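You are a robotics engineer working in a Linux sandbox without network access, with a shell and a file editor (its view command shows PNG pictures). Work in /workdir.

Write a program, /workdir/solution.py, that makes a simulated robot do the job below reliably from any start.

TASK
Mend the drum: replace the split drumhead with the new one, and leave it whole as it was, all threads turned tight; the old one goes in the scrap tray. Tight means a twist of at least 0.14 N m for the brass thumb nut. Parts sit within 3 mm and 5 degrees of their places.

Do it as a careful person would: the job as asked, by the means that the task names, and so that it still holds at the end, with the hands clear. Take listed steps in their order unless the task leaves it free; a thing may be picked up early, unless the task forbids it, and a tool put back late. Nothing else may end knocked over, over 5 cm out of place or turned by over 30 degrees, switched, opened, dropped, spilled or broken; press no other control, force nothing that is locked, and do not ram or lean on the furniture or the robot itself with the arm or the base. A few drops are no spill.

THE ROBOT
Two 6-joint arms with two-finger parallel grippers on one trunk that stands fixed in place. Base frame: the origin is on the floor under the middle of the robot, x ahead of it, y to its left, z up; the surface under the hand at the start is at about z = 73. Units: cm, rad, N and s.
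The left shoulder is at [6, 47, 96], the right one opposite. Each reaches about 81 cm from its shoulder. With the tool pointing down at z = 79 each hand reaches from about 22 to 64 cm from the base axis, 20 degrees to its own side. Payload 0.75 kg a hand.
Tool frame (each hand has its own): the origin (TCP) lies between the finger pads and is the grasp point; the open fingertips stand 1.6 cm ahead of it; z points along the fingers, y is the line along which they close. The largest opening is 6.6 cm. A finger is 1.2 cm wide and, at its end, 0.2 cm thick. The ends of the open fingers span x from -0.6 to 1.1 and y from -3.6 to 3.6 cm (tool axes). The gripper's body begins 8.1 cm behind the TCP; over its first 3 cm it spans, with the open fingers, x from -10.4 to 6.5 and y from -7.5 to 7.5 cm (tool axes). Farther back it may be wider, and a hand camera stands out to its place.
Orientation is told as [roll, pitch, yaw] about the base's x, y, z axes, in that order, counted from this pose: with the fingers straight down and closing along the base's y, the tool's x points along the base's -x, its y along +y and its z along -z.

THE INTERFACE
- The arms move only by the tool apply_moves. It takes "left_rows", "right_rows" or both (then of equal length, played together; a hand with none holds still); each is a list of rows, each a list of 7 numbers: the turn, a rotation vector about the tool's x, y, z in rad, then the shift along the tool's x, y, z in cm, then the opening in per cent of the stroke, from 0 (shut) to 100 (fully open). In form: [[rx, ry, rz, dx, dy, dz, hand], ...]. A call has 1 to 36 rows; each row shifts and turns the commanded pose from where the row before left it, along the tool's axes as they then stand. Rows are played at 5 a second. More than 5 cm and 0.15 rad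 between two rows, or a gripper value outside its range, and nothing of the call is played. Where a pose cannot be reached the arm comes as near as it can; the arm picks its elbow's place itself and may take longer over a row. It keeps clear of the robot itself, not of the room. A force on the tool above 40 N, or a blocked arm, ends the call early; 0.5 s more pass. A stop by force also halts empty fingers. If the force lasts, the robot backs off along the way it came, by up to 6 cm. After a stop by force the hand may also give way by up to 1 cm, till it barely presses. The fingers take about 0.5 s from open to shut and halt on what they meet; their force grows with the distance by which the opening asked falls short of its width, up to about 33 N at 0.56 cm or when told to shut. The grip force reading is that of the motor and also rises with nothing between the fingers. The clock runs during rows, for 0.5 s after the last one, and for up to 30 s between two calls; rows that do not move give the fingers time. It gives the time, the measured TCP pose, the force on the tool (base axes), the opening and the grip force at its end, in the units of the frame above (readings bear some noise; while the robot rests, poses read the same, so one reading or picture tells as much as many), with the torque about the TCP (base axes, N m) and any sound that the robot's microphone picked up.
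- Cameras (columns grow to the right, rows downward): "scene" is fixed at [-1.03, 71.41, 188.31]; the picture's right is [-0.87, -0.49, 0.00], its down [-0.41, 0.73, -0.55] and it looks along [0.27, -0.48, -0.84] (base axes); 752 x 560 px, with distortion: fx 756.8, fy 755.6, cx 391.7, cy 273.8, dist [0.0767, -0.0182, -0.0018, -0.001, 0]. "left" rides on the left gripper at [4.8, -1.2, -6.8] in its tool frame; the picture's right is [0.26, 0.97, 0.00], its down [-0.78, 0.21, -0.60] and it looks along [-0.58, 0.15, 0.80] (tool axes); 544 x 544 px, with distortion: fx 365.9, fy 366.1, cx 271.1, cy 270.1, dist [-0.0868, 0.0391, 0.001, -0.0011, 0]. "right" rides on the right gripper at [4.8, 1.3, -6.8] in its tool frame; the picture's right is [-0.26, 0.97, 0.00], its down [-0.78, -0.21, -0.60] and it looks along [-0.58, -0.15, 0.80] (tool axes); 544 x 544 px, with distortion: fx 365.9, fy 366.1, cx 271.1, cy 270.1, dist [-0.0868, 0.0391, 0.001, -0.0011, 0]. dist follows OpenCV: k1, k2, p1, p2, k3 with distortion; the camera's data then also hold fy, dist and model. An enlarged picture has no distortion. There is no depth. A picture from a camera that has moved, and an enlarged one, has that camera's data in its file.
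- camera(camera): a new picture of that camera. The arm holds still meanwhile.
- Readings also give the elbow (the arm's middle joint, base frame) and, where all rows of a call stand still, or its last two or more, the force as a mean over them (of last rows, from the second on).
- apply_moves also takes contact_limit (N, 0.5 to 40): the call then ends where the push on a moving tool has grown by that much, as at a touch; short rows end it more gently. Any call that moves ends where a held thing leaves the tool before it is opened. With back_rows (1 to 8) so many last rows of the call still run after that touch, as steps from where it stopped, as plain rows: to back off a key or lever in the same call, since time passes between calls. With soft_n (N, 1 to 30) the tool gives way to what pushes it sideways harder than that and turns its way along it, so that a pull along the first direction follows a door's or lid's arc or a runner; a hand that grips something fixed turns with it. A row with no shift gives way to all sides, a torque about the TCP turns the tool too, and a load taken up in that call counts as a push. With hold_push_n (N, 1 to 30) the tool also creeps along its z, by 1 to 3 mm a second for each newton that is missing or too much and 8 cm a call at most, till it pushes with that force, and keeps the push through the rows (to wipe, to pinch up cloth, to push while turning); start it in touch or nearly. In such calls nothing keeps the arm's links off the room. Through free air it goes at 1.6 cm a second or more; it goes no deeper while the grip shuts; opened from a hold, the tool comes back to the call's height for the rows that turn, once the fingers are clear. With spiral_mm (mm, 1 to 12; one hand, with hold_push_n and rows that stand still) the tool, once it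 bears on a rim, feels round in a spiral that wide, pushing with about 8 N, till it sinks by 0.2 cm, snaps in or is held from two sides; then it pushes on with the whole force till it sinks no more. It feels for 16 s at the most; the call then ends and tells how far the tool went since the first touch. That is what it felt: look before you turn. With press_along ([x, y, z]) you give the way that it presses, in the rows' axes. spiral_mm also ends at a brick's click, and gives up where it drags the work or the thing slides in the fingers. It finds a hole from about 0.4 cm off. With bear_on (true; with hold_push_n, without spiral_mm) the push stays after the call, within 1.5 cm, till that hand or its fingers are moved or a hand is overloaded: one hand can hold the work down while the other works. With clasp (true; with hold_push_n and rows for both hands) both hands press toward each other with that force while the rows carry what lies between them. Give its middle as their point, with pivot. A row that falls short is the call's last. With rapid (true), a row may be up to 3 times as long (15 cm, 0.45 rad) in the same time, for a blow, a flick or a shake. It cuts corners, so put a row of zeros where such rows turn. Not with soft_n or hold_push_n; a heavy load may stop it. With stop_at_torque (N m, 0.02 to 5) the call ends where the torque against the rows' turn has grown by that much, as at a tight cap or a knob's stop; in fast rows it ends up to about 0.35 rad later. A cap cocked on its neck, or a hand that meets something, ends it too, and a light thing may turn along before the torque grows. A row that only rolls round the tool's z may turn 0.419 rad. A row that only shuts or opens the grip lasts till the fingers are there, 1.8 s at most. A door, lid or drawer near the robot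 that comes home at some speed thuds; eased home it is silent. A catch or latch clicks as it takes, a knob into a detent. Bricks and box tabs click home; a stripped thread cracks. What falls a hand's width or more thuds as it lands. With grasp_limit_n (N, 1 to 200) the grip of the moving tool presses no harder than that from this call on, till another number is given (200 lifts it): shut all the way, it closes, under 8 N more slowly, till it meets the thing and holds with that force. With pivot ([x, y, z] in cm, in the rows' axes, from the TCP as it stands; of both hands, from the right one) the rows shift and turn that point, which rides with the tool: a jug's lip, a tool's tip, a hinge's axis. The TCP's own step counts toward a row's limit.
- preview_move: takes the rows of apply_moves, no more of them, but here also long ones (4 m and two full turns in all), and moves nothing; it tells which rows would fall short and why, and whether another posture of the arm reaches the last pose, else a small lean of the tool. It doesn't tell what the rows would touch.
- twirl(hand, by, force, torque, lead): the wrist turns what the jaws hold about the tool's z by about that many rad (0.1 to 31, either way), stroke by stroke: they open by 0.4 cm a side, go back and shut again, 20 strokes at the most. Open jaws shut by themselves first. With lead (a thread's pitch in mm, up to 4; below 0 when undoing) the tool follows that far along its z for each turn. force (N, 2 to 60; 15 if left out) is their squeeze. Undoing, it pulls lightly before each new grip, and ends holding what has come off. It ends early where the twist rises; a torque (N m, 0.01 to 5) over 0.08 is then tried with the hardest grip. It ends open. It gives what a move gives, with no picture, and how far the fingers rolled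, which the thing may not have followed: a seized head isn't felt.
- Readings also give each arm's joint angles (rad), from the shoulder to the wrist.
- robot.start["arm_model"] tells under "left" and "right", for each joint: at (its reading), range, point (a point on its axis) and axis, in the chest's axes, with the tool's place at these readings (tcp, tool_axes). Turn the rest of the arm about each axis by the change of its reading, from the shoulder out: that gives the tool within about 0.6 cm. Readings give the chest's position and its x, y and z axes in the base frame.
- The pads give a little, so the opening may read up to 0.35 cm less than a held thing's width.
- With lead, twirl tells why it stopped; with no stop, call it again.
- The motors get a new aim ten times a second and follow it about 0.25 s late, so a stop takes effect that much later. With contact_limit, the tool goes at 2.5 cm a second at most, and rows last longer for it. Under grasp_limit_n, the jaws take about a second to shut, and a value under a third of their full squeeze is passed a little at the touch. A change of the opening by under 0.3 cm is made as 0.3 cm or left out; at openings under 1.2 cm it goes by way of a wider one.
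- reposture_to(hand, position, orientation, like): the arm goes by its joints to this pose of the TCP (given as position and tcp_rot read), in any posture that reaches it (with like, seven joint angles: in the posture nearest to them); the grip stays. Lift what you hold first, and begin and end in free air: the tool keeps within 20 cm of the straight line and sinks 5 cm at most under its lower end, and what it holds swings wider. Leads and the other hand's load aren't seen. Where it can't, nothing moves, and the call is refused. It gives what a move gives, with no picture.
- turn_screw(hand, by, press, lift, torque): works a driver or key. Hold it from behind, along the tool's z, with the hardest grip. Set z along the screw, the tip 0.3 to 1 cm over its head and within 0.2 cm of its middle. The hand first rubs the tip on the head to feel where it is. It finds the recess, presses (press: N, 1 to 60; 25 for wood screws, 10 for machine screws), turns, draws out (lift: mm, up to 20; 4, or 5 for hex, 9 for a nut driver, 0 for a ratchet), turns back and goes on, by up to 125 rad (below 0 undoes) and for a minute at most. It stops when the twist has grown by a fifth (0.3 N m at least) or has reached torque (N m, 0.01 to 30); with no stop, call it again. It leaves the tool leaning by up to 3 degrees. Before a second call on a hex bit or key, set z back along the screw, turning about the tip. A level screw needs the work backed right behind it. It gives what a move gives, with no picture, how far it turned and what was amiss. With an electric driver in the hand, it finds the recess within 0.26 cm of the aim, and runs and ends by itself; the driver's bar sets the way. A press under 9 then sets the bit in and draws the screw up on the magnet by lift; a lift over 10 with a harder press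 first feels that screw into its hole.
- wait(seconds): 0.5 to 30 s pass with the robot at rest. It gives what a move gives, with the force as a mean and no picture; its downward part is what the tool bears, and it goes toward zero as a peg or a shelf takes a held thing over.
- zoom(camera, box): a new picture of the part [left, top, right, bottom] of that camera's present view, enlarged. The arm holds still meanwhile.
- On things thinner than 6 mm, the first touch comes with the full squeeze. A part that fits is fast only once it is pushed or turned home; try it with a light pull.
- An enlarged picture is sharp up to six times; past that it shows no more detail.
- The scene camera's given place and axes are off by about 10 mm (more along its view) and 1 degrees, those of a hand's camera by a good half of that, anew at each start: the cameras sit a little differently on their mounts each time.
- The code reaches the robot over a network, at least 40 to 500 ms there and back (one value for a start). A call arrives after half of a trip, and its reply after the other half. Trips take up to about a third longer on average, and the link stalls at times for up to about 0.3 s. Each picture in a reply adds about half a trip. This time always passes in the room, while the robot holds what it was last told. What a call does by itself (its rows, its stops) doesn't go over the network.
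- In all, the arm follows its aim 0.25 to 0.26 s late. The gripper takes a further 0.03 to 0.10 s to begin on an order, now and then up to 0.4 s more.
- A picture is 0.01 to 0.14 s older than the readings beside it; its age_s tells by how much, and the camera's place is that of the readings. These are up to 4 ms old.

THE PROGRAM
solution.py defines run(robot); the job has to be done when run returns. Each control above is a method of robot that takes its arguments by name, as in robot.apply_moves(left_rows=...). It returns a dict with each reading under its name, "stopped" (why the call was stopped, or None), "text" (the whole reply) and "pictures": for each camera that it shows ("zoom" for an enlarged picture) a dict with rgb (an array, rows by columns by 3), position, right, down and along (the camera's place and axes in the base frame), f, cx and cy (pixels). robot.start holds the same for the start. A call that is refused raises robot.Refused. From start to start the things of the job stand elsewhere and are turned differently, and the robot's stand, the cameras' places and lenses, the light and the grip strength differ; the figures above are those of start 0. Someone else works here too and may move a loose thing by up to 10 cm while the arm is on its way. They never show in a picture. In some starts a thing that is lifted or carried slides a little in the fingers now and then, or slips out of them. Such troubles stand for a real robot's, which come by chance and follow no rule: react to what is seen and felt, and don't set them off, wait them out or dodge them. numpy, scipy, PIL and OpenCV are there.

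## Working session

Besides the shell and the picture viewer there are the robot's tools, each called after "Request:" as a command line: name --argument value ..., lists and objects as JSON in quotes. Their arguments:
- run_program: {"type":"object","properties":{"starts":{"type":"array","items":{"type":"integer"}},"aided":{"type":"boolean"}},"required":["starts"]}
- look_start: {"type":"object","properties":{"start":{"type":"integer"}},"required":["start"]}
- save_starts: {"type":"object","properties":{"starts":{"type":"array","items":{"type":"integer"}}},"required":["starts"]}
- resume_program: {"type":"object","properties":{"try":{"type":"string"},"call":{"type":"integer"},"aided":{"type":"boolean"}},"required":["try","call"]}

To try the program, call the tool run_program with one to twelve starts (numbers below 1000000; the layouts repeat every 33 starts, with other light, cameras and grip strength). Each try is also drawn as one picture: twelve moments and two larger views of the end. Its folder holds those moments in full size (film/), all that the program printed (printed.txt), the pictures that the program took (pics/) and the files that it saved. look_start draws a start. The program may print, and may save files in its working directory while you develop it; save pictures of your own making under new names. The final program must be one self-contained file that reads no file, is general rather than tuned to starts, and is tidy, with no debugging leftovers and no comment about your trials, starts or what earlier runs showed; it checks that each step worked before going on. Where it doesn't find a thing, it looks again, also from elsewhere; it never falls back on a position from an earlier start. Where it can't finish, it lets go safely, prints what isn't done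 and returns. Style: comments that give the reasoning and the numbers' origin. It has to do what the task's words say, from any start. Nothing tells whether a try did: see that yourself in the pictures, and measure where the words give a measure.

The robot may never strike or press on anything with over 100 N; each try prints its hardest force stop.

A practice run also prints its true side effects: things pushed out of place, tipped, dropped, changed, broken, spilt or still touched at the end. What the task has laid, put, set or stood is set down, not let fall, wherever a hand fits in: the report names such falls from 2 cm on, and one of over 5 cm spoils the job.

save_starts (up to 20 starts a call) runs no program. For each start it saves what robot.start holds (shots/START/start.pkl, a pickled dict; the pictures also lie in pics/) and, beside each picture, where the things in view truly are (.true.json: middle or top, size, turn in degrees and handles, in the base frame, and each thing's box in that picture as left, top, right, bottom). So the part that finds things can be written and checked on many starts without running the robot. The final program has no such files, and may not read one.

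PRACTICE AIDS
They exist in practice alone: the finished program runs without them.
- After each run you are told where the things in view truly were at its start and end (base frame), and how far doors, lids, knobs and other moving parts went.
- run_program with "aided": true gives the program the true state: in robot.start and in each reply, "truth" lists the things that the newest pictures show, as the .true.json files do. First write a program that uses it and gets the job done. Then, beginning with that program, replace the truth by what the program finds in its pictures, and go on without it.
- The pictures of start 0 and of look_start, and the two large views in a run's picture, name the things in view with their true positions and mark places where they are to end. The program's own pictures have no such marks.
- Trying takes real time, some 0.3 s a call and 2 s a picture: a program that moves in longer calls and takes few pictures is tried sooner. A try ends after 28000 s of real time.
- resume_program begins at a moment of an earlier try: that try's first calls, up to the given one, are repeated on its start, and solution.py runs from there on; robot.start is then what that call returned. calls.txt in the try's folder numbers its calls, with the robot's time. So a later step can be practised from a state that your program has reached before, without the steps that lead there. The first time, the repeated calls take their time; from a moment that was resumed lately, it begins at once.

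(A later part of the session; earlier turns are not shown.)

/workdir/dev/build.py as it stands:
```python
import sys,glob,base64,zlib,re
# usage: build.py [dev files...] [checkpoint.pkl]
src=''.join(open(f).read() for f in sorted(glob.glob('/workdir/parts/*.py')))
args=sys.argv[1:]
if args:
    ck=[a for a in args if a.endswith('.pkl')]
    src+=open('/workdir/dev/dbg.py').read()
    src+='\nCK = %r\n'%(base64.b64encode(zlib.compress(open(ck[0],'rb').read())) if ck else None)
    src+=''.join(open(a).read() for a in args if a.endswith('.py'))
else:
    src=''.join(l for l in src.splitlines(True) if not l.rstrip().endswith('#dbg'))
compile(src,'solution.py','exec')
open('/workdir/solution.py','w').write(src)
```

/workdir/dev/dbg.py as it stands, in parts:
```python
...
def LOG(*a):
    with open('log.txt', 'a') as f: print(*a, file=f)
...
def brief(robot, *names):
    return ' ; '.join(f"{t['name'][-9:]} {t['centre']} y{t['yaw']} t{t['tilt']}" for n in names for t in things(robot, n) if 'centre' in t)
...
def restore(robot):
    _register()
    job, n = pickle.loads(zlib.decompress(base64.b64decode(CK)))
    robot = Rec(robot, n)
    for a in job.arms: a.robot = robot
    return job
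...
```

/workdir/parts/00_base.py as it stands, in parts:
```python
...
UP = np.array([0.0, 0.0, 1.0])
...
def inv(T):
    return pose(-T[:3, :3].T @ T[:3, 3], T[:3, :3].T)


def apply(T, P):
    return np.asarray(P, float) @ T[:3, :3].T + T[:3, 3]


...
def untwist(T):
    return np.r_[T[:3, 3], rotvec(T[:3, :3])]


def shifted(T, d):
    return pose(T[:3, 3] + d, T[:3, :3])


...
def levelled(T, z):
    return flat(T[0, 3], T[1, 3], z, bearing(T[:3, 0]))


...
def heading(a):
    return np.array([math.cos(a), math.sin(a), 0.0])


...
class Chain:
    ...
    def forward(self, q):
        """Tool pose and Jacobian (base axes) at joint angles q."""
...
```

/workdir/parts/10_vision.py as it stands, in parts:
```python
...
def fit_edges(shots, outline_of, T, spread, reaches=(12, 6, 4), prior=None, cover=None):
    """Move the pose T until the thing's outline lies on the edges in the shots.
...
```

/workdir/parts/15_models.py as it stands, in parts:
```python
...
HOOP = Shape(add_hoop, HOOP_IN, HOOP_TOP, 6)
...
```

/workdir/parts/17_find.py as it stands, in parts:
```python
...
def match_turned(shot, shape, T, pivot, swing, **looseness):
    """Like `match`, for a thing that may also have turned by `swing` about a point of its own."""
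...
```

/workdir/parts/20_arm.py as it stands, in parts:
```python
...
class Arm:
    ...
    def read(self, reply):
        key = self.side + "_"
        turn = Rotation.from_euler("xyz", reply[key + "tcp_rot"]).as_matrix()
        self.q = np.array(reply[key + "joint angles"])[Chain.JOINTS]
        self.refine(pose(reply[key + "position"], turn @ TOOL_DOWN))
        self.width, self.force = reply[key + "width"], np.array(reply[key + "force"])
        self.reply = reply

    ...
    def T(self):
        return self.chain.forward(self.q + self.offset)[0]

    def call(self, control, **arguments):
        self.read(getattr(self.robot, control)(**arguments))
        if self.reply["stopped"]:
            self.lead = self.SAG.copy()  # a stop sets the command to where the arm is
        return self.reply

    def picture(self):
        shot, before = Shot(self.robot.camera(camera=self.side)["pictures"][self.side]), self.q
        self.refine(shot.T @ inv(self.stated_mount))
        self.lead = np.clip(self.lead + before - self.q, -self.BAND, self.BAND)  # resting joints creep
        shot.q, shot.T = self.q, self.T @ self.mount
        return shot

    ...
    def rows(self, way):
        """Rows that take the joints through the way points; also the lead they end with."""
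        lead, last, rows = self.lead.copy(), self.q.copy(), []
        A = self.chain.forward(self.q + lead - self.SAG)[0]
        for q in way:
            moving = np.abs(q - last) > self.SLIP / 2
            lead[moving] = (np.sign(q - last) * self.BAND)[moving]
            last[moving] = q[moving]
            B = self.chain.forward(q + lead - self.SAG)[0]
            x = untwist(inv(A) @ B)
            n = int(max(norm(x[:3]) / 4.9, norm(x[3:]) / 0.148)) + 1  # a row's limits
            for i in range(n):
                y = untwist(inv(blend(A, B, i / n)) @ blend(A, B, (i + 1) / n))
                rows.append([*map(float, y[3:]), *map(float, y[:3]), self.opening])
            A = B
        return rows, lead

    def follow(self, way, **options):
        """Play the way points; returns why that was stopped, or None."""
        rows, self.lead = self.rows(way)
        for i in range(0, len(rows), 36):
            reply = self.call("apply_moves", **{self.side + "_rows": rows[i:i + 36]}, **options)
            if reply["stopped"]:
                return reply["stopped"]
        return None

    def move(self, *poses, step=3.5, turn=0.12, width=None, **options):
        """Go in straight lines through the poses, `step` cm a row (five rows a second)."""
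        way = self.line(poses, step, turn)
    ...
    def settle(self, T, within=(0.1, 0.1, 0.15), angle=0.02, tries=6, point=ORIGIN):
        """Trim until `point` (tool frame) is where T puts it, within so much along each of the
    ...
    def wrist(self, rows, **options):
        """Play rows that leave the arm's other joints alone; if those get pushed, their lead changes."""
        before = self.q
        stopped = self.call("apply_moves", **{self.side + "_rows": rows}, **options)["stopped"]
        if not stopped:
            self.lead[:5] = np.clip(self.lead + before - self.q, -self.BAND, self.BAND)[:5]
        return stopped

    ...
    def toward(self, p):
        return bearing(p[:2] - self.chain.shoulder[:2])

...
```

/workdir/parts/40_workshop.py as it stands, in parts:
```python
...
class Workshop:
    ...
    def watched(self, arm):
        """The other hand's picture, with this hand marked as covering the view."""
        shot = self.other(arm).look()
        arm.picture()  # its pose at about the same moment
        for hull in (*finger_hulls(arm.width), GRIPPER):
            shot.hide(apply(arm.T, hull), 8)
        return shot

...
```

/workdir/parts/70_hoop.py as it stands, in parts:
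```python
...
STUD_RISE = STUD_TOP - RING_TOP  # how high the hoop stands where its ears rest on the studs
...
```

Request:
resume_program --try "020_start11" --call 408 --aided true

```text
start 11: the program ran to its end; ended at 1034 s after 181 calls; force stops 0; side effects: drum hoop is still touched; picture: runs/024_start11/film.png
truly, at the start (base frame, cm): blue drum shell middle [47.5, -3.8, 76.2], turned -132.0 degrees; drum hoop middle [47.5, -3.8, 79.0], turned -132.0 degrees; new drumhead middle [47.0, -32.1, 77.5], turned -92.0 degrees; brass thumb nut middle [45.4, -14.0, 79.5], turned -132.0 degrees; brass thumb nut middle [55.3, -10.8, 79.5], turned -132.0 degrees; brass thumb nut middle [57.4, -0.6, 79.5], turned -132.0 degrees; brass thumb nut middle [49.6, 6.3, 79.5], turned -132.0 degrees; brass thumb nut middle [39.8, 3.1, 79.5], turned -132.0 degrees; brass thumb nut middle [37.6, -7.1, 79.5], turned -132.0 degrees; split drumhead middle [47.5, -3.8, 78.0], turned -132.0 degrees; drum scrap top [55.7, 29.8, 73.4], turned -92.0 degrees
truly, at the end (base frame, cm): blue drum shell middle [44.3, -1.2, 76.2], turned 15.0 degrees; drum hoop middle [44.6, -0.7, 80.3], turned 15.0 degrees; new drumhead middle [47.0, -32.1, 77.5], turned -92.0 degrees; brass thumb nut middle [43.6, -18.9, 74.2], turned -42.0 degrees; brass thumb nut middle [43.1, 14.6, 74.2], turned 7.0 degrees; brass thumb nut middle [35.6, -14.7, 74.2], turned 74.0 degrees; brass thumb nut middle [33.0, 4.1, 74.2], turned -41.0 degrees; brass thumb nut middle [32.6, -10.0, 74.2], turned -96.0 degrees; split drumhead middle [44.3, -1.2, 78.0], turned 15.0 degrees; drum scrap top [55.7, 29.8, 73.4], turned -92.0 degrees; round wooden rest middle [47.0, -32.1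, 75.5], turned -92.0 degrees; drum leaflet middle [79.4, -10.2, 86.3], turned -100.0 degrees; scrap tray middle [55.7, 29.8, 74.4], turned -92.0 degrees
```

```bash
cd /workdir && grep -v settled runs/024_start11/log.txt | sed 's/drum hoop/H/; s/rum shell/S/' | cut -c1-270 | head -50; grep -c 'settled 6' runs/024_start11/log.txt
```

```text
go left [ 24.  42. 108.] rise 0 1 1.9
go right [39.037 -4.047 98.932] rise 0 1 2.0
[1] locate drum 0.93 274 [-0.185 -0.051 -0.108 -0.002  0.001  0.002]
go right [42.274 -8.125 84.55 ] rise 0 1 1.3
[2] close 0.93 121 [ 0.126  0.024 -0.016  0.     0.001 -0.001]
wall right 0.2 [-0.007 -0.027  0.131  0.001 -0.002  0.016]
lifted 0.2 [ 47. -59.  68.] H [44.4, -0.9, 83.4] y15.0 t2 ; S [44.5, -0.9, 76.2] y15.0 t0
go right [ 38.837 -59.345  80.404] rise 3 4 2.0
laid 0.16 [ 47.068 -58.857  67.968] H [46.4, -58.8, 73.9] y-51.0 t0 ; S [44.5, -0.9, 76.2] y15.0 t0
== checkpoint 423 t 862.6 hoop parked
go right [ 41.417 -54.776  93.932] rise 0 1 2.0
[3] locate hoop 0.96 258 [ 0.205  0.083 -0.067 -0.    -0.003  0.026]
go right [ 38.835 -59.225  79.55 ] rise 0 1 2.0
[4] close 0.96 121 [ 0.061 -0.032 -0.043  0.    -0.001  0.001]
wall right 0.2 [-0.053 -0.118  0.033 -0.    -0.004  0.016]
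watch 31 0.4 19.25323150839031
go left [32.244  9.034 96.897] rise 0 1 2.0
[5] drum 0.8957528957528957 [ 0.119  0.405 -0.04   0.002  0.002  0.026] S [44.5, -0.9, 76.2] y15.0 t0
go right [42.101 -8.643 85.455] rise 3 4 2.0
== checkpoint 433 t 884.3 hoop over drum
[6] hoop 0.9 167 grip change [-0.001  0.296 -0.005  0.014  0.001  0.026] rel [ 0.018 -0.57   1.766] [ 0.017 -0.006  0.019] drum 0.68 170 [ 0.006  0.012 -0.002] H [44.6, -1.4, 80.6] y16.0 t1 ; S [44.5, -0.9, 76.2] y15.0 t0
[7] hoop 0.92 168 grip change [ 0.033  0.036 -0.011  0.    -0.001 -0.001] rel [-0.056  0.017  1.713] [-0.002 -0.    -0.006] drum 0.67 155 [ 0.059  0.044 -0.007] H [44.5, -0.9, 80.6] y14.0 t0 ; S [44.5, -0.9, 76.2] y15.0 t0
== try 0 [ 0.023  0.033  1.215 -0.002 -0.001  0.005] [-5.6 -5.2  0.6] H [44.5, -0.9, 80.1] y15.0 t0 ; S [44.5, -0.9, 76.2] y15.0 t0
[8] hoop 0.89 168 grip change [-0.059  0.047 -0.043  0.003  0.004  0.001] rel [ 0.08  -0.133  1.532] [ 0.005  0.003 -0.001] drum 0.68 149 [ 0.037  0.057 -0.007] H [44.6, -1.0, 80.4] y15.0 t0 ; S [44.5, -0.9, 76.2] y15.0 t0
[9] hoop 0.92 167 grip change [ 0.    -0.049  0.019 -0.002 -0.003 -0.001] rel [0.035 0.179 1.863] [-0.003 -0.002 -0.01 ] drum 0.69 155 [ 0.032  0.047 -0.006] H [44.6, -0.8, 80.7] y14.0 t1 ; S [44.5, -0.9, 76.2] y15.0 t0
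== try 1 [ 0.012 -0.102  1.054 -0.002 -0.005 -0.002] [2.  1.2 2.5] H [44.6, -0.8, 80.0] y15.0 t1 ; S [44.5, -0.9, 76.2] y15.0 t0
[10] hoop 0.89 169 grip change [-0.019 -0.025  0.005 -0.003  0.002  0.005] rel [-0.105 -0.145  1.2  ] [ 0.005 -0.002  0.002] drum 0.72 125 [ 0.027  0.059 -0.007] H [44.4, -1.0, 80.1] y15.0 t0 ; S [44.5, -0.9, 76.2] y15.0 t0
[11] hoop 0.91 170 grip change [ 0.048 -0.014  0.026  0.002 -0.002 -0.002] rel [0.01  0.01  1.498] [ 0.006  0.    -0.006] drum 0.7 131 [ 0.042  0.104 -0.009] H [44.5, -0.9, 80.4] y14.0 t0 ; S [44.4, -1.0, 76.2] y15.0 t0
== try 2 [-0.196 -0.257  1.566 -0.011  0.004  0.003] [ 4.3  4.5 11.5] H [44.7, -0.8, 80.3] y15.0 t0 ; S [44.4, -1.0, 76.2] y15.0 t0
[12] hoop 0.9 168 grip change [ 0.003  0.073 -0.137  0.008 -0.001  0.   ] rel [-0.083 -0.255  1.339] [ 0.015 -0.003 -0.002] drum 0.73 132 [ 0.039  0.131 -0.008] H [44.5, -1.1, 80.2] y15.0 t1 ; S [44.4, -1.0, 76.2] y15.0 t0
[13] hoop 0.9 167 grip change [-0.028  0.007  0.021  0.001 -0.001 -0.001] rel [0.003 0.006 1.707] [ 0.    -0.004 -0.006] drum 0.67 156 [ 0.055  0.112 -0.008] H [44.5, -0.9, 80.6] y14.0 t0 ; S [44.4, -1.0, 76.2] y15.0 t0
== try 3 [-0.134 -0.123  1.508 -0.006  0.003 -0.001] [1.  1.4 1.9] H [44.6, -0.8, 80.4] y15.0 t1 ; S [44.4, -1.0, 76.2] y15.0 t0
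[14] hoop 0.88 167 grip change [-0.024  0.045 -0.053  0.003  0.     0.002] rel [-0.13  -0.095  1.584] [ 0.011 -0.     0.006] drum 0.73 136 [ 0.042  0.131 -0.008] H [44.4, -0.9, 80.5] y15.0 t0 ; S [44.4, -1.0, 76.2] y15.0 t0
[15] hoop 0.92 168 grip change [ 0.088  0.005  0.025 -0.002 -0.002 -0.002] rel [0.017 0.123 1.814] [-0.009 -0.003 -0.002] drum 0.68 156 [ 0.052  0.12  -0.009] H [44.6, -0.8, 80.8] y15.0 t1 ; S [44.4, -1.0, 76.2] y15.0 t0
== try 4 [-0.052 -0.279  1.451 -0.007 -0.001 -0.003] [ 4.   2.4 12.2] H [44.7, -0.7, 80.3] y15.0 t0 ; S [44.4, -1.0, 76.2] y15.0 t0
[16] hoop 0.89 170 grip change [-0.065  0.005 -0.01   0.004  0.004  0.002] rel [-0.155 -0.244  1.162] [ 0.012 -0.001 -0.002] drum 0.78 120 [ 0.037  0.139 -0.005] H [44.4, -1.1, 80.0] y15.0 t0 ; S [44.4, -1.0, 76.2] y15.0 t0
[17] hoop 0.93 168 grip change [-0.009 -0.031  0.048 -0.003  0.001 -0.002] rel [0.243 0.079 1.838] [-0.005  0.005  0.007] drum 0.71 163 [ 0.065  0.154 -0.011] H [44.7, -0.9, 80.7] y15.0 t1 ; S [44.4, -1.0, 76.2] y14.0 t0
== try 5 [-0.006 -0.089  1.417 -0.005 -0.003 -0.003] [ 0.8 -0.1  6.5] H [44.5, -0.8, 80.3] y15.0 t1 ; S [44.5, -1.0, 76.2] y15.0 t0
[18] hoop 0.91 169 grip change [ 0.025  0.01  -0.071 -0.    -0.002 -0.001] rel [-0.114 -0.21   1.184] [ 0.011 -0.007  0.001] drum 0.76 121 [ 0.029  0.098 -0.003] H [44.5, -1.1, 80.1] y15.0 t1 ; S [44.5, -0.9, 76.2] y15.0 t0
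[19] hoop 0.89 166 grip change [-0.018 -0.027  0.042 -0.002  0.001  0.002] rel [-0.083  0.001  1.664] [-0.003  0.005 -0.001] drum 0.69 138 [ 0.05   0.101 -0.003] H [44.4, -0.9, 80.6] y15.0 t0 ; S [44.5, -0.9, 76.2] y15.0 t0
== try 6 [-0.151 -0.166  1.456 -0.005 -0.    -0.005] [-0.4 -0.3 12.6] H [44.7, -0.8, 80.3] y14.0 t0 ; S [44.5, -0.9, 76.2] y15.0 t0
[20] hoop 0.89 168 grip change [-0.02   0.005 -0.01   0.002  0.001 -0.001] rel [-0.158 -0.118  1.208] [ 0.009 -0.004 -0.001] drum 0.71 119 [ 0.044  0.09  -0.007] H [44.4, -1.0, 80.1] y15.0 t0 ; S [44.5, -0.9, 76.2] y15.0 t0
[21] hoop 0.93 166 grip change [ 0.041 -0.017  0.057 -0.002 -0.001 -0.001] rel [0.004 0.021 1.94 ] [-0.005 -0.001 -0.005] drum 0.67 170 [ 0.092  0.107 -0.009] H [44.5, -0.9, 80.8] y14.0 t1 ; S [44.4, -1.0, 76.2] y15.0 t0
== try 7 [-0.131 -0.29   1.531 -0.008  0.003 -0.003] [ 1.9  0.8 11.7] H [44.7, -0.7, 80.3] y15.0 t0 ; S [44.4, -1.0, 76.2] y15.0 t0
[22] hoop 0.9 167 grip change [-0.004  0.037 -0.063  0.003  0.001 -0.001] rel [-0.156 -0.218  1.161] [ 0.007 -0.     0.001] drum 0.74 120 [ 0.06   0.126 -0.005] H [44.4, -1.1, 80.1] y15.0 t0 ; S [44.4, -1.0, 76.2] y15.0 t0
[23] hoop 0.89 167 grip change [-0.026  0.172 -0.143 -0.001  0.001  0.003] rel [0.016 0.039 1.623] [-0.004  0.002  0.001] drum 0.73 143 [ 0.151  0.317 -0.01 ] H [44.6, -0.7, 80.7] y15.0 t1 ; S [44.3, -1.2, 76.2] y15.0 t0
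== try 8 [-0.096 -0.277  1.318 -0.006  0.001 -0.003] [2.8 3.7 9.1] H [44.7, -0.5, 80.3] y14.0 t0 ; S [44.3, -1.2, 76.2] y15.0 t0
[24] hoop 0.89 168 grip change [-0.026 -0.247  0.222 -0.006  0.006 -0.   ] rel [-0.062 -0.005  1.402] [ 0.006  0.002 -0.003] drum 0.76 122 [ 0.15   0.33  -0.011] H [44.4, -0.9, 80.3] y14.0 t0 ; S [44.3, -1.2, 76.2] y15.0 t0
[25] hoop 0.92 167 grip change [ 0.024  0.043 -0.041  0.003 -0.002 -0.002] rel [-0.014  0.155  1.757] [-0.    -0.008 -0.006] drum 0.71 147 [ 0.152  0.318 -0.007] H [44.5, -0.8, 80.6] y14.0 t1 ; S [44.3, -1.2, 76.2] y15.0 t0
== try 9 [-0.123 -0.251  1.486 -0.008  0.005  0.001] [ 2.1  1.3 14.1] H [44.6, -0.7, 80.3] y15.0 t0 ; S [44.3, -1.2, 76.2] y15.0 t0
11
```

```bash
cd /workdir && cat > dev/sub.py <<'EOF'
def sub(p, a, b):
    p='/workdir/parts/'+p; s=open(p).read(); assert s.count(a)==1, (p, a, s.count(a)); open(p,'w').write(s.replace(a,b))
EOF
python3 - <<'EOF'
exec(open('dev/sub.py').read())
sub('20_arm.py','''        self.lead = np.clip(self.lead + before - self.q, -self.BAND, self.BAND)  # resting joints creep
''','''        self.drifted(before)
''')
sub('20_arm.py','''    def picture(self):''','''    def drifted(self, before, joints=slice(6)):
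        """Resting joints creep or get pushed, while their command stays."""
        most = np.maximum(self.BAND, np.abs(self.lead))
        self.lead[joints] = np.clip(self.lead + before - self.q, -most, most)[joints]

    def picture(self):''')
sub('20_arm.py','''            self.lead[:5] = np.clip(self.lead + before - self.q, -self.BAND, self.BAND)[:5]
''','''            self.drifted(before, slice(5))
''')
sub('20_arm.py','''        lead, last, rows = self.lead.copy(), self.q.copy(), []
        A = self.chain.forward(self.q + lead - self.SAG)[0]
''','''        lead, last, rows = np.clip(self.lead, -self.BAND, self.BAND), self.q.copy(), []
        A = self.chain.forward(self.q + self.lead - self.SAG)[0]
''')
sub('20_arm.py','''    def follow(self, way, **options):
        """Play the way points; returns why that was stopped, or None."""''','''    def follow(self, way, touching=False, **options):
        """Play the way points; returns why that was stopped, or None. Where they end in a touch,
        what the joints fall short by is further lead."""''')
sub('20_arm.py','''                return reply["stopped"]
        return None
''','''                return reply["stopped"]
        if touching:
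            self.lead += way[-1] - self.q
        return None
''')
EOF
cat > dev/e14.py <<'EOF'
class Job(Hoops): pass
def run(robot):
    job = restore(robot); robot = job.arms[0].robot
    arm, grip, D = job.tmp
    def measure(grip, D):
        shot = job.watched(arm)
        fit = match_turned(shot, HOOP, arm.T @ inv(grip), grip[:3, 3], 0.25, tilt=0.03, rise=0.4)
        d = fit_edges([shot], job.drum_shape, D, [1, 1, .02, .002, .002, .1], (6, 4), cover=(HOOP, fit.T))
        LOG('hoop', round(fit.share, 2), 'rel', (fit.T[:3, 3] - d.T[:3, 3]), untwist(inv(d.T) @ fit.T)[3:], 'drum', round(d.share, 2), untwist(inv(D) @ d.T)[[0, 1, 5]], brief(robot, 'hoop', 'shell'))
        return inv(fit.T) @ arm.T, levelled(d.T, D[2, 3])
    for i in range(16):
        t0 = robot.t
        arm.move(shifted(D @ grip, UP * (STUD_RISE + 1.2)), step=0.6)
        grip, D = measure(grip, D)
        G = shifted(D @ grip, UP * STUD_RISE)
        arm.move(shifted(G, UP * 0.4), step=0.3)
        arm.settle(shifted(G, UP * 0.3), (0.12, 0.12, 0.25), 0.005, tries=4, point=apply(inv(grip), UP * 5))
        arm.picture(); LOG('before', untwist(inv(D) @ arm.T @ inv(grip)), brief(robot, 'hoop', 'shell'))
        if i % 2:
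            r = arm.call('apply_moves', **{arm.side + '_rows': [[0] * 6 + [arm.opening]] * 2}, hold_push_n=5, spiral_mm=5)
        else:
            e = heading(arm.toward(G[:3, 3]))
            arm.move(*[shifted(G, e * a + UP * z) for a, z in ((-.3, .05), (.3, -.25), (-.3, -.5), (.3, -.7), (0, -.8))], step=0.15, touching=True)
        arm.picture()
        LOG('== try', i, 'spiral' if i % 2 else 'sweep', round(robot.t - t0, 1), untwist(inv(D) @ arm.T @ inv(grip)), arm.force, brief(robot, 'hoop', 'shell'))
EOF
python3 dev/build.py dev/e14.py runs/024_start11/ck0433.pkl
```

```text
(no output)
```

Request:
resume_program --try "024_start11" --call 433 --aided true

```text
start 11: the program ran to its end; ended at 1190 s after 151 calls; force stops 0; side effects: drum hoop is still touched; picture: runs/025_start11/film.png
truly, at the start (base frame, cm): blue drum shell middle [47.5, -3.8, 76.2], turned -132.0 degrees; drum hoop middle [47.5, -3.8, 79.0], turned -132.0 degrees; new drumhead middle [47.0, -32.1, 77.5], turned -92.0 degrees; brass thumb nut middle [45.4, -14.0, 79.5], turned -132.0 degrees; brass thumb nut middle [55.3, -10.8, 79.5], turned -132.0 degrees; brass thumb nut middle [57.4, -0.6, 79.5], turned -132.0 degrees; brass thumb nut middle [49.6, 6.3, 79.5], turned -132.0 degrees; brass thumb nut middle [39.8, 3.1, 79.5], turned -132.0 degrees; brass thumb nut middle [37.6, -7.1, 79.5], turned -132.0 degrees; split drumhead middle [47.5, -3.8, 78.0], turned -132.0 degrees; drum scrap top [55.7, 29.8, 73.4], turned -92.0 degrees
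truly, at the end (base frame, cm): blue drum shell middle [43.1, -4.2, 76.2], turned 10.0 degrees; drum hoop middle [46.7, -1.4, 79.7], turned 26.0 degrees; new drumhead middle [47.0, -32.1, 77.5], turned -92.0 degrees; brass thumb nut middle [43.6, -18.9, 74.2], turned -42.0 degrees; brass thumb nut middle [43.1, 14.6, 74.2], turned 7.0 degrees; brass thumb nut middle [35.6, -14.7, 74.2], turned 74.0 degrees; brass thumb nut middle [33.0, 4.1, 74.2], turned -41.0 degrees; brass thumb nut middle [32.6, -10.0, 74.2], turned -96.0 degrees; split drumhead middle [43.0, -4.1, 78.0], turned 13.0 degrees; drum scrap top [55.7, 29.8, 73.4], turned -92.0 degrees; round wooden rest middle [47.0, -32.1, 75.5], turned -92.0 degrees; drum leaflet middle [79.4, -10.2, 86.3], turned -100.0 degrees; scrap tray middle [55.7, 29.8, 74.4], turned -92.0 degrees
```

```bash
cd /workdir && grep -v settled runs/025_start11/log.txt | sed 's/drum hoop/H/; s/rum shell/S/' | cut -c1-230 | head -56
```

```text
hoop 0.9 rel [ 0.095 -0.598  2.239] [ 0.017 -0.004  0.022] drum 0.73 [ 0.01   0.005 -0.   ] H [44.6, -1.4, 81.1] y16.0 t1 ; S [44.5, -0.9, 76.2] y15.0 t0
before [-0.061  0.033  1.71   0.001 -0.002  0.002] H [44.5, -1.0, 80.5] y15.0 t1 ; S [44.5, -0.9, 76.2] y15.0 t0
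== try 0 sweep 894.6 [ 0.094  0.042  0.434  0.003 -0.004 -0.009] [ 8.8  8.4 -3.7] H [44.4, -0.9, 79.2] y14.0 t0 ; S [44.4, -1.0, 76.2] y14.0 t0
hoop 0.91 rel [-0.053  0.091  1.984] [0.011 0.002 0.009] drum 0.71 [ 0.104  0.207 -0.013] H [44.3, -0.9, 80.8] y14.0 t0 ; S [44.3, -1.0, 76.2] y14.0 t0
before [ 0.033 -0.059  1.613 -0.002 -0.003 -0.004] H [44.4, -1.0, 80.5] y14.0 t1 ; S [44.3, -1.0, 76.2] y14.0 t0
   call 448 apply_moves | stopped in row 2 (right hand): it sank and bears again, or is held from two sides; the commanded pose is now the measured one | the right tool went since the first touch: [-0.22, -0.72, -1.48] / stopped i
== try 1 spiral 22.5 [-0.275  0.044  0.3   -0.033 -0.003 -0.018] [3.4 4.4 3.3] H [44.5, -1.4, 79.3] y13.0 t2 ; S [44.4, -1.3, 76.2] y13.0 t0
hoop 0.91 rel [-0.184  0.068  2.152] [0.007 0.005 0.008] drum 0.72 [-0.16   0.247 -0.012] H [44.3, -1.3, 81.0] y14.0 t0 ; S [44.4, -1.3, 76.2] y13.0 t0
before [ 0.024  0.047  1.394 -0.002 -0.005 -0.003] H [44.5, -1.4, 80.2] y13.0 t1 ; S [44.4, -1.3, 76.2] y13.0 t0
== try 2 sweep 12.2 [ 0.094  0.153  0.281  0.009 -0.001  0.002] [ 9.5 10.6 -4.6] H [44.4, -1.4, 79.1] y13.0 t0 ; S [44.4, -1.4, 76.2] y13.0 t0
hoop 0.92 rel [-0.011 -0.097  2.016] [ 0.009 -0.002  0.001] drum 0.69 [ 0.08   0.214 -0.004] H [44.3, -1.6, 80.9] y13.0 t0 ; S [44.3, -1.5, 76.2] y13.0 t0
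before [ 0.021 -0.02   1.7   -0.002  0.     0.003] H [44.3, -1.5, 80.6] y13.0 t1 ; S [44.3, -1.5, 76.2] y13.0 t0
   call 465 apply_moves | stopped in row 2 (right hand): it sank and bears again, or is held from two sides; the commanded pose is now the measured one | the right tool went since the first touch: [-0.23, -0.13, -0.97] / stopped i
== try 3 spiral 17.4 [-0.148 -0.552  0.871 -0.041  0.013 -0.004] [4.1 4.7 4.7] H [44.4, -1.3, 79.8] y13.0 t3 ; S [44.4, -1.3, 76.2] y13.0 t0
hoop 0.93 rel [-0.144 -0.186  2.419] [ 0.004 -0.002  0.006] drum 0.75 [ 0.012  0.003 -0.01 ] H [44.2, -1.7, 81.3] y13.0 t0 ; S [44.3, -1.5, 76.2] y13.0 t0
before [ 0.077  0.045  1.3    0.001  0.    -0.   ] H [44.2, -1.6, 80.2] y12.0 t0 ; S [44.3, -1.5, 76.2] y13.0 t0
== try 4 sweep 14.5 [-0.139 -0.212  1.035 -0.008  0.005  0.003] [ 9.9  9.5 -4.1] H [44.4, -1.4, 79.9] y13.0 t1 ; S [44.4, -1.4, 76.2] y13.0 t0
hoop 0.91 rel [-0.058 -0.064  2.43 ] [0.004 0.001 0.004] drum 0.74 [-0.03  -0.034  0.   ] H [44.3, -1.5, 81.3] y13.0 t0 ; S [44.3, -1.5, 76.2] y13.0 t0
before [ 0.03  -0.041  1.602 -0.003 -0.001 -0.004] H [44.3, -1.5, 80.5] y12.0 t1 ; S [44.3, -1.5, 76.2] y13.0 t0
   call 484 apply_moves | None | the right tool went since the first touch: [-0.17, -0.7, -0.03]
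== try 5 spiral 24.6 [-0.219  0.532  0.188 -0.014  0.005 -0.019] [-4.4 -8.9  5.6] H [44.3, -2.1, 79.2] y12.0 t2 ; S [44.4, -2.1, 76.2] y12.0 t0
hoop 0.92 rel [-1.391  0.832  1.746] [ 0.01  -0.005  0.019] drum 0.54 [-0.231  0.116 -0.003] H [43.2, -0.9, 80.6] y13.0 t1 ; S [43.7, -1.5, 76.2] y12.0 t0
before [ 0.125 -0.147  1.49  -0.004 -0.003 -0.003] H [44.4, -1.6, 80.4] y12.0 t0 ; S [43.7, -1.5, 76.2] y12.0 t0
== try 6 sweep 13.1 [-0.155 -0.46   1.567 -0.016  0.006 -0.   ] [ 8.9 10.6  5.9] H [44.7, -1.4, 80.3] y12.0 t0 ; S [43.7, -1.5, 76.2] y12.0 t0
hoop 0.91 rel [-0.112 -0.442  1.778] [ 0.015 -0.005  0.024] drum 0.45 [ 0.125 -0.006 -0.019] H [44.4, -2.1, 80.7] y13.0 t1 ; S [43.7, -1.5, 76.2] y12.0 t0
before [ 0.106 -0.039  1.686 -0.003 -0.001  0.003] H [44.3, -1.6, 80.6] y11.0 t1 ; S [43.7, -1.5, 76.2] y12.0 t0
   call 502 apply_moves | None | the right tool went since the first touch: [0.29, 0.69, -0.48]
== try 7 spiral 25.5 [ 0.003 -1.472  1.223 -0.029  0.006  0.018] [0.2 1.7 4.4] H [44.8, -0.5, 80.4] y12.0 t5 ; S [43.7, -1.7, 76.2] y11.0 t0
hoop 0.93 rel [ 0.469 -0.805  1.194] [-0.002  0.034 -0.045] drum 0.31 [ 0.132 -0.237  0.03 ] H [44.6, -2.2, 80.1] y11.0 t2 ; S [43.2, -3.0, 76.2] y11.0 t0
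before [-0.013 -0.054  1.61  -0.001 -0.003  0.002] H [44.4, -1.4, 80.4] y13.0 t0 ; S [43.2, -3.1, 76.2] y12.0 t0
== try 8 sweep 12.5 [-0.193 -0.495  0.992 -0.011  0.011  0.004] [10.8 10.8  0.5] H [44.6, -1.1, 80.0] y13.0 t2 ; S [43.1, -3.0, 76.2] y11.0 t0
hoop 0.92 rel [-0.823 -0.051  1.598] [ 0.023 -0.008  0.003] drum 0.32 [-0.537 -0.098  0.   ] H [44.1, -1.4, 80.5] y13.0 t1 ; S [43.1, -3.0, 76.2] y11.0 t0
before [ 0.019 -0.028  1.642 -0.006 -0.004 -0.007] H [44.9, -1.5, 80.4] y12.0 t1 ; S [43.1, -3.0, 76.2] y11.0 t0
   call 522 apply_moves | None | the right tool went since the first touch: [0.32, -0.66, -0.06]
== try 9 spiral 28.1 [-0.767 -0.177  1.191 -0.046  0.008 -0.01 ] [11.  13.2  7.6] H [45.5, -1.8, 79.8] y12.0 t1 ; S [43.1, -3.2, 76.2] y10.0 t0
hoop 0.93 rel [-0.305 -1.582  1.608] [ 0.035 -0.01  -0.051] drum 0.31 [-0.397 -0.275  0.047] H [45.1, -2.7, 80.5] y13.0 t2 ; S [42.7, -4.1, 76.2] y10.0 t0
before [ 0.118 -0.056  1.829  0.001  0.002 -0.002] H [45.2, -1.3, 80.7] y15.0 t0 ; S [42.6, -4.0, 76.2] y10.0 t0
== try 10 sweep 15.7 [-0.165 -0.072  0.877 -0.009  0.    -0.001] [11.5 13.  -2.4] H [45.5, -1.3, 79.7] y15.0 t1 ; S [42.6, -4.0, 76.2] y10.0 t0
hoop 0.95 rel [-0.258 -0.348  2.045] [ 0.011 -0.005 -0.038] drum 0.32 [-0.145 -0.033  0.035] H [45.3, -1.6, 81.0] y15.0 t0 ; S [42.6, -4.0, 76.2] y10.0 t0
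before [ 0.     0.297  1.245  0.009 -0.003 -0.004] H [45.4, -1.6, 80.2] y17.0 t0 ; S [42.6, -4.0, 76.2] y10.0 t0
   call 544 apply_moves | None | the right tool went since the first touch: [0.04, -0.55, -0.13]
== try 11 spiral 28.7 [-0.474 -0.275  1.186 -0.043  0.023  0.027] [ 9.3 13.8  7.8] H [45.8, -1.4, 79.9] y19.0 t2 ; S [42.7, -3.8, 76.2] y11.0 t0
hoop 0.89 rel [-0.481 -1.125  1.631] [ 0.019 -0.035 -0.037] drum 0.27 [-0.39   0.028  0.039] H [45.6, -2.5, 80.5] y18.0 t2 ; S [43.0, -4.0, 76.2] y9.0 t0
before [-0.109 -0.14   1.62  -0.009  0.001 -0.003] H [46.0, -1.4, 80.5] y19.0 t1 ; S [43.1, -4.0, 76.2] y9.0 t0
== try 12 sweep 14.8 [-0.345 -0.17   0.994 -0.008  0.011 -0.004] [14.1 11.8 -1.7] H [46.2, -1.4, 79.8] y19.0 t1 ; S [43.1, -4.0, 76.2] y9.0 t0
hoop 0.96 rel [-0.343 -0.121  2.298] [ 0.001 -0.001 -0.032] drum 0.26 [-0.385 -0.018  0.026] H [45.9, -1.6, 81.2] y20.0 t1 ; S [43.1, -4.0, 76.2] y9.0 t0
before [ 0.031 -0.157  1.647  0.002 -0.003  0.001] H [46.3, -1.3, 80.5] y21.0 t1 ; S [43.1, -4.0, 76.2] y9.0 t0
   call 566 apply_moves | None | the right tool went since the first touch: [-0.03, -0.77, -0.02]
== try 13 spiral 27.4 [-0.324  0.347  1.027 -0.022  0.005 -0.022] [4.5 2.8 6.5] H [46.4, -2.0, 79.8] y20.0 t1 ; S [43.3, -4.1, 76.2] y8.0 t0
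hoop 0.92 rel [-1.308 -0.179  1.444] [ 0.024 -0.008 -0.036] drum 0.48 [-0.471  0.266  0.041] H [45.4, -1.9, 80.3] y22.0 t1 ; S [43.1, -4.2, 76.2] y10.0 t0
before [-0.107 -0.117  1.571 -0.002 -0.001  0.001] H [46.7, -1.7, 80.5] y24.0 t1 ; S [43.1, -4.2, 76.2] y10.0 t0
== try 14 sweep 13.2 [-0.275 -0.301  1.169 -0.01   0.012 -0.   ] [13.  10.8  1.9] H [46.8, -1.6, 80.1] y24.0 t3 ; S [43.0, -4.2, 76.2] y10.0 t0
hoop 0.96 rel [-0.366 -0.662  1.941] [ 0.011  0.021 -0.031] drum 0.3 [-0.164 -0.381  0.026] H [46.4, -2.1, 80.8] y24.0 t1 ; S [43.0, -4.2, 76.2] y10.0 t0
before [ 0.102 -0.065  1.577  0.001 -0.001  0.005] H [46.8, -1.4, 80.4] y26.0 t1 ; S [43.0, -4.2, 76.2] y10.0 t0
   call 583 apply_moves | None | the right tool went since the first touch: [-0.18, -0.13, -0.31]
== try 15 spiral 24.3 [ 0.173 -0.195  1.052 -0.024 -0.006  0.01 ] [12.2 10.8  6.5] H [46.7, -1.4, 79.7] y26.0 t1 ; S [43.1, -4.2, 76.2] y10.0 t0
```

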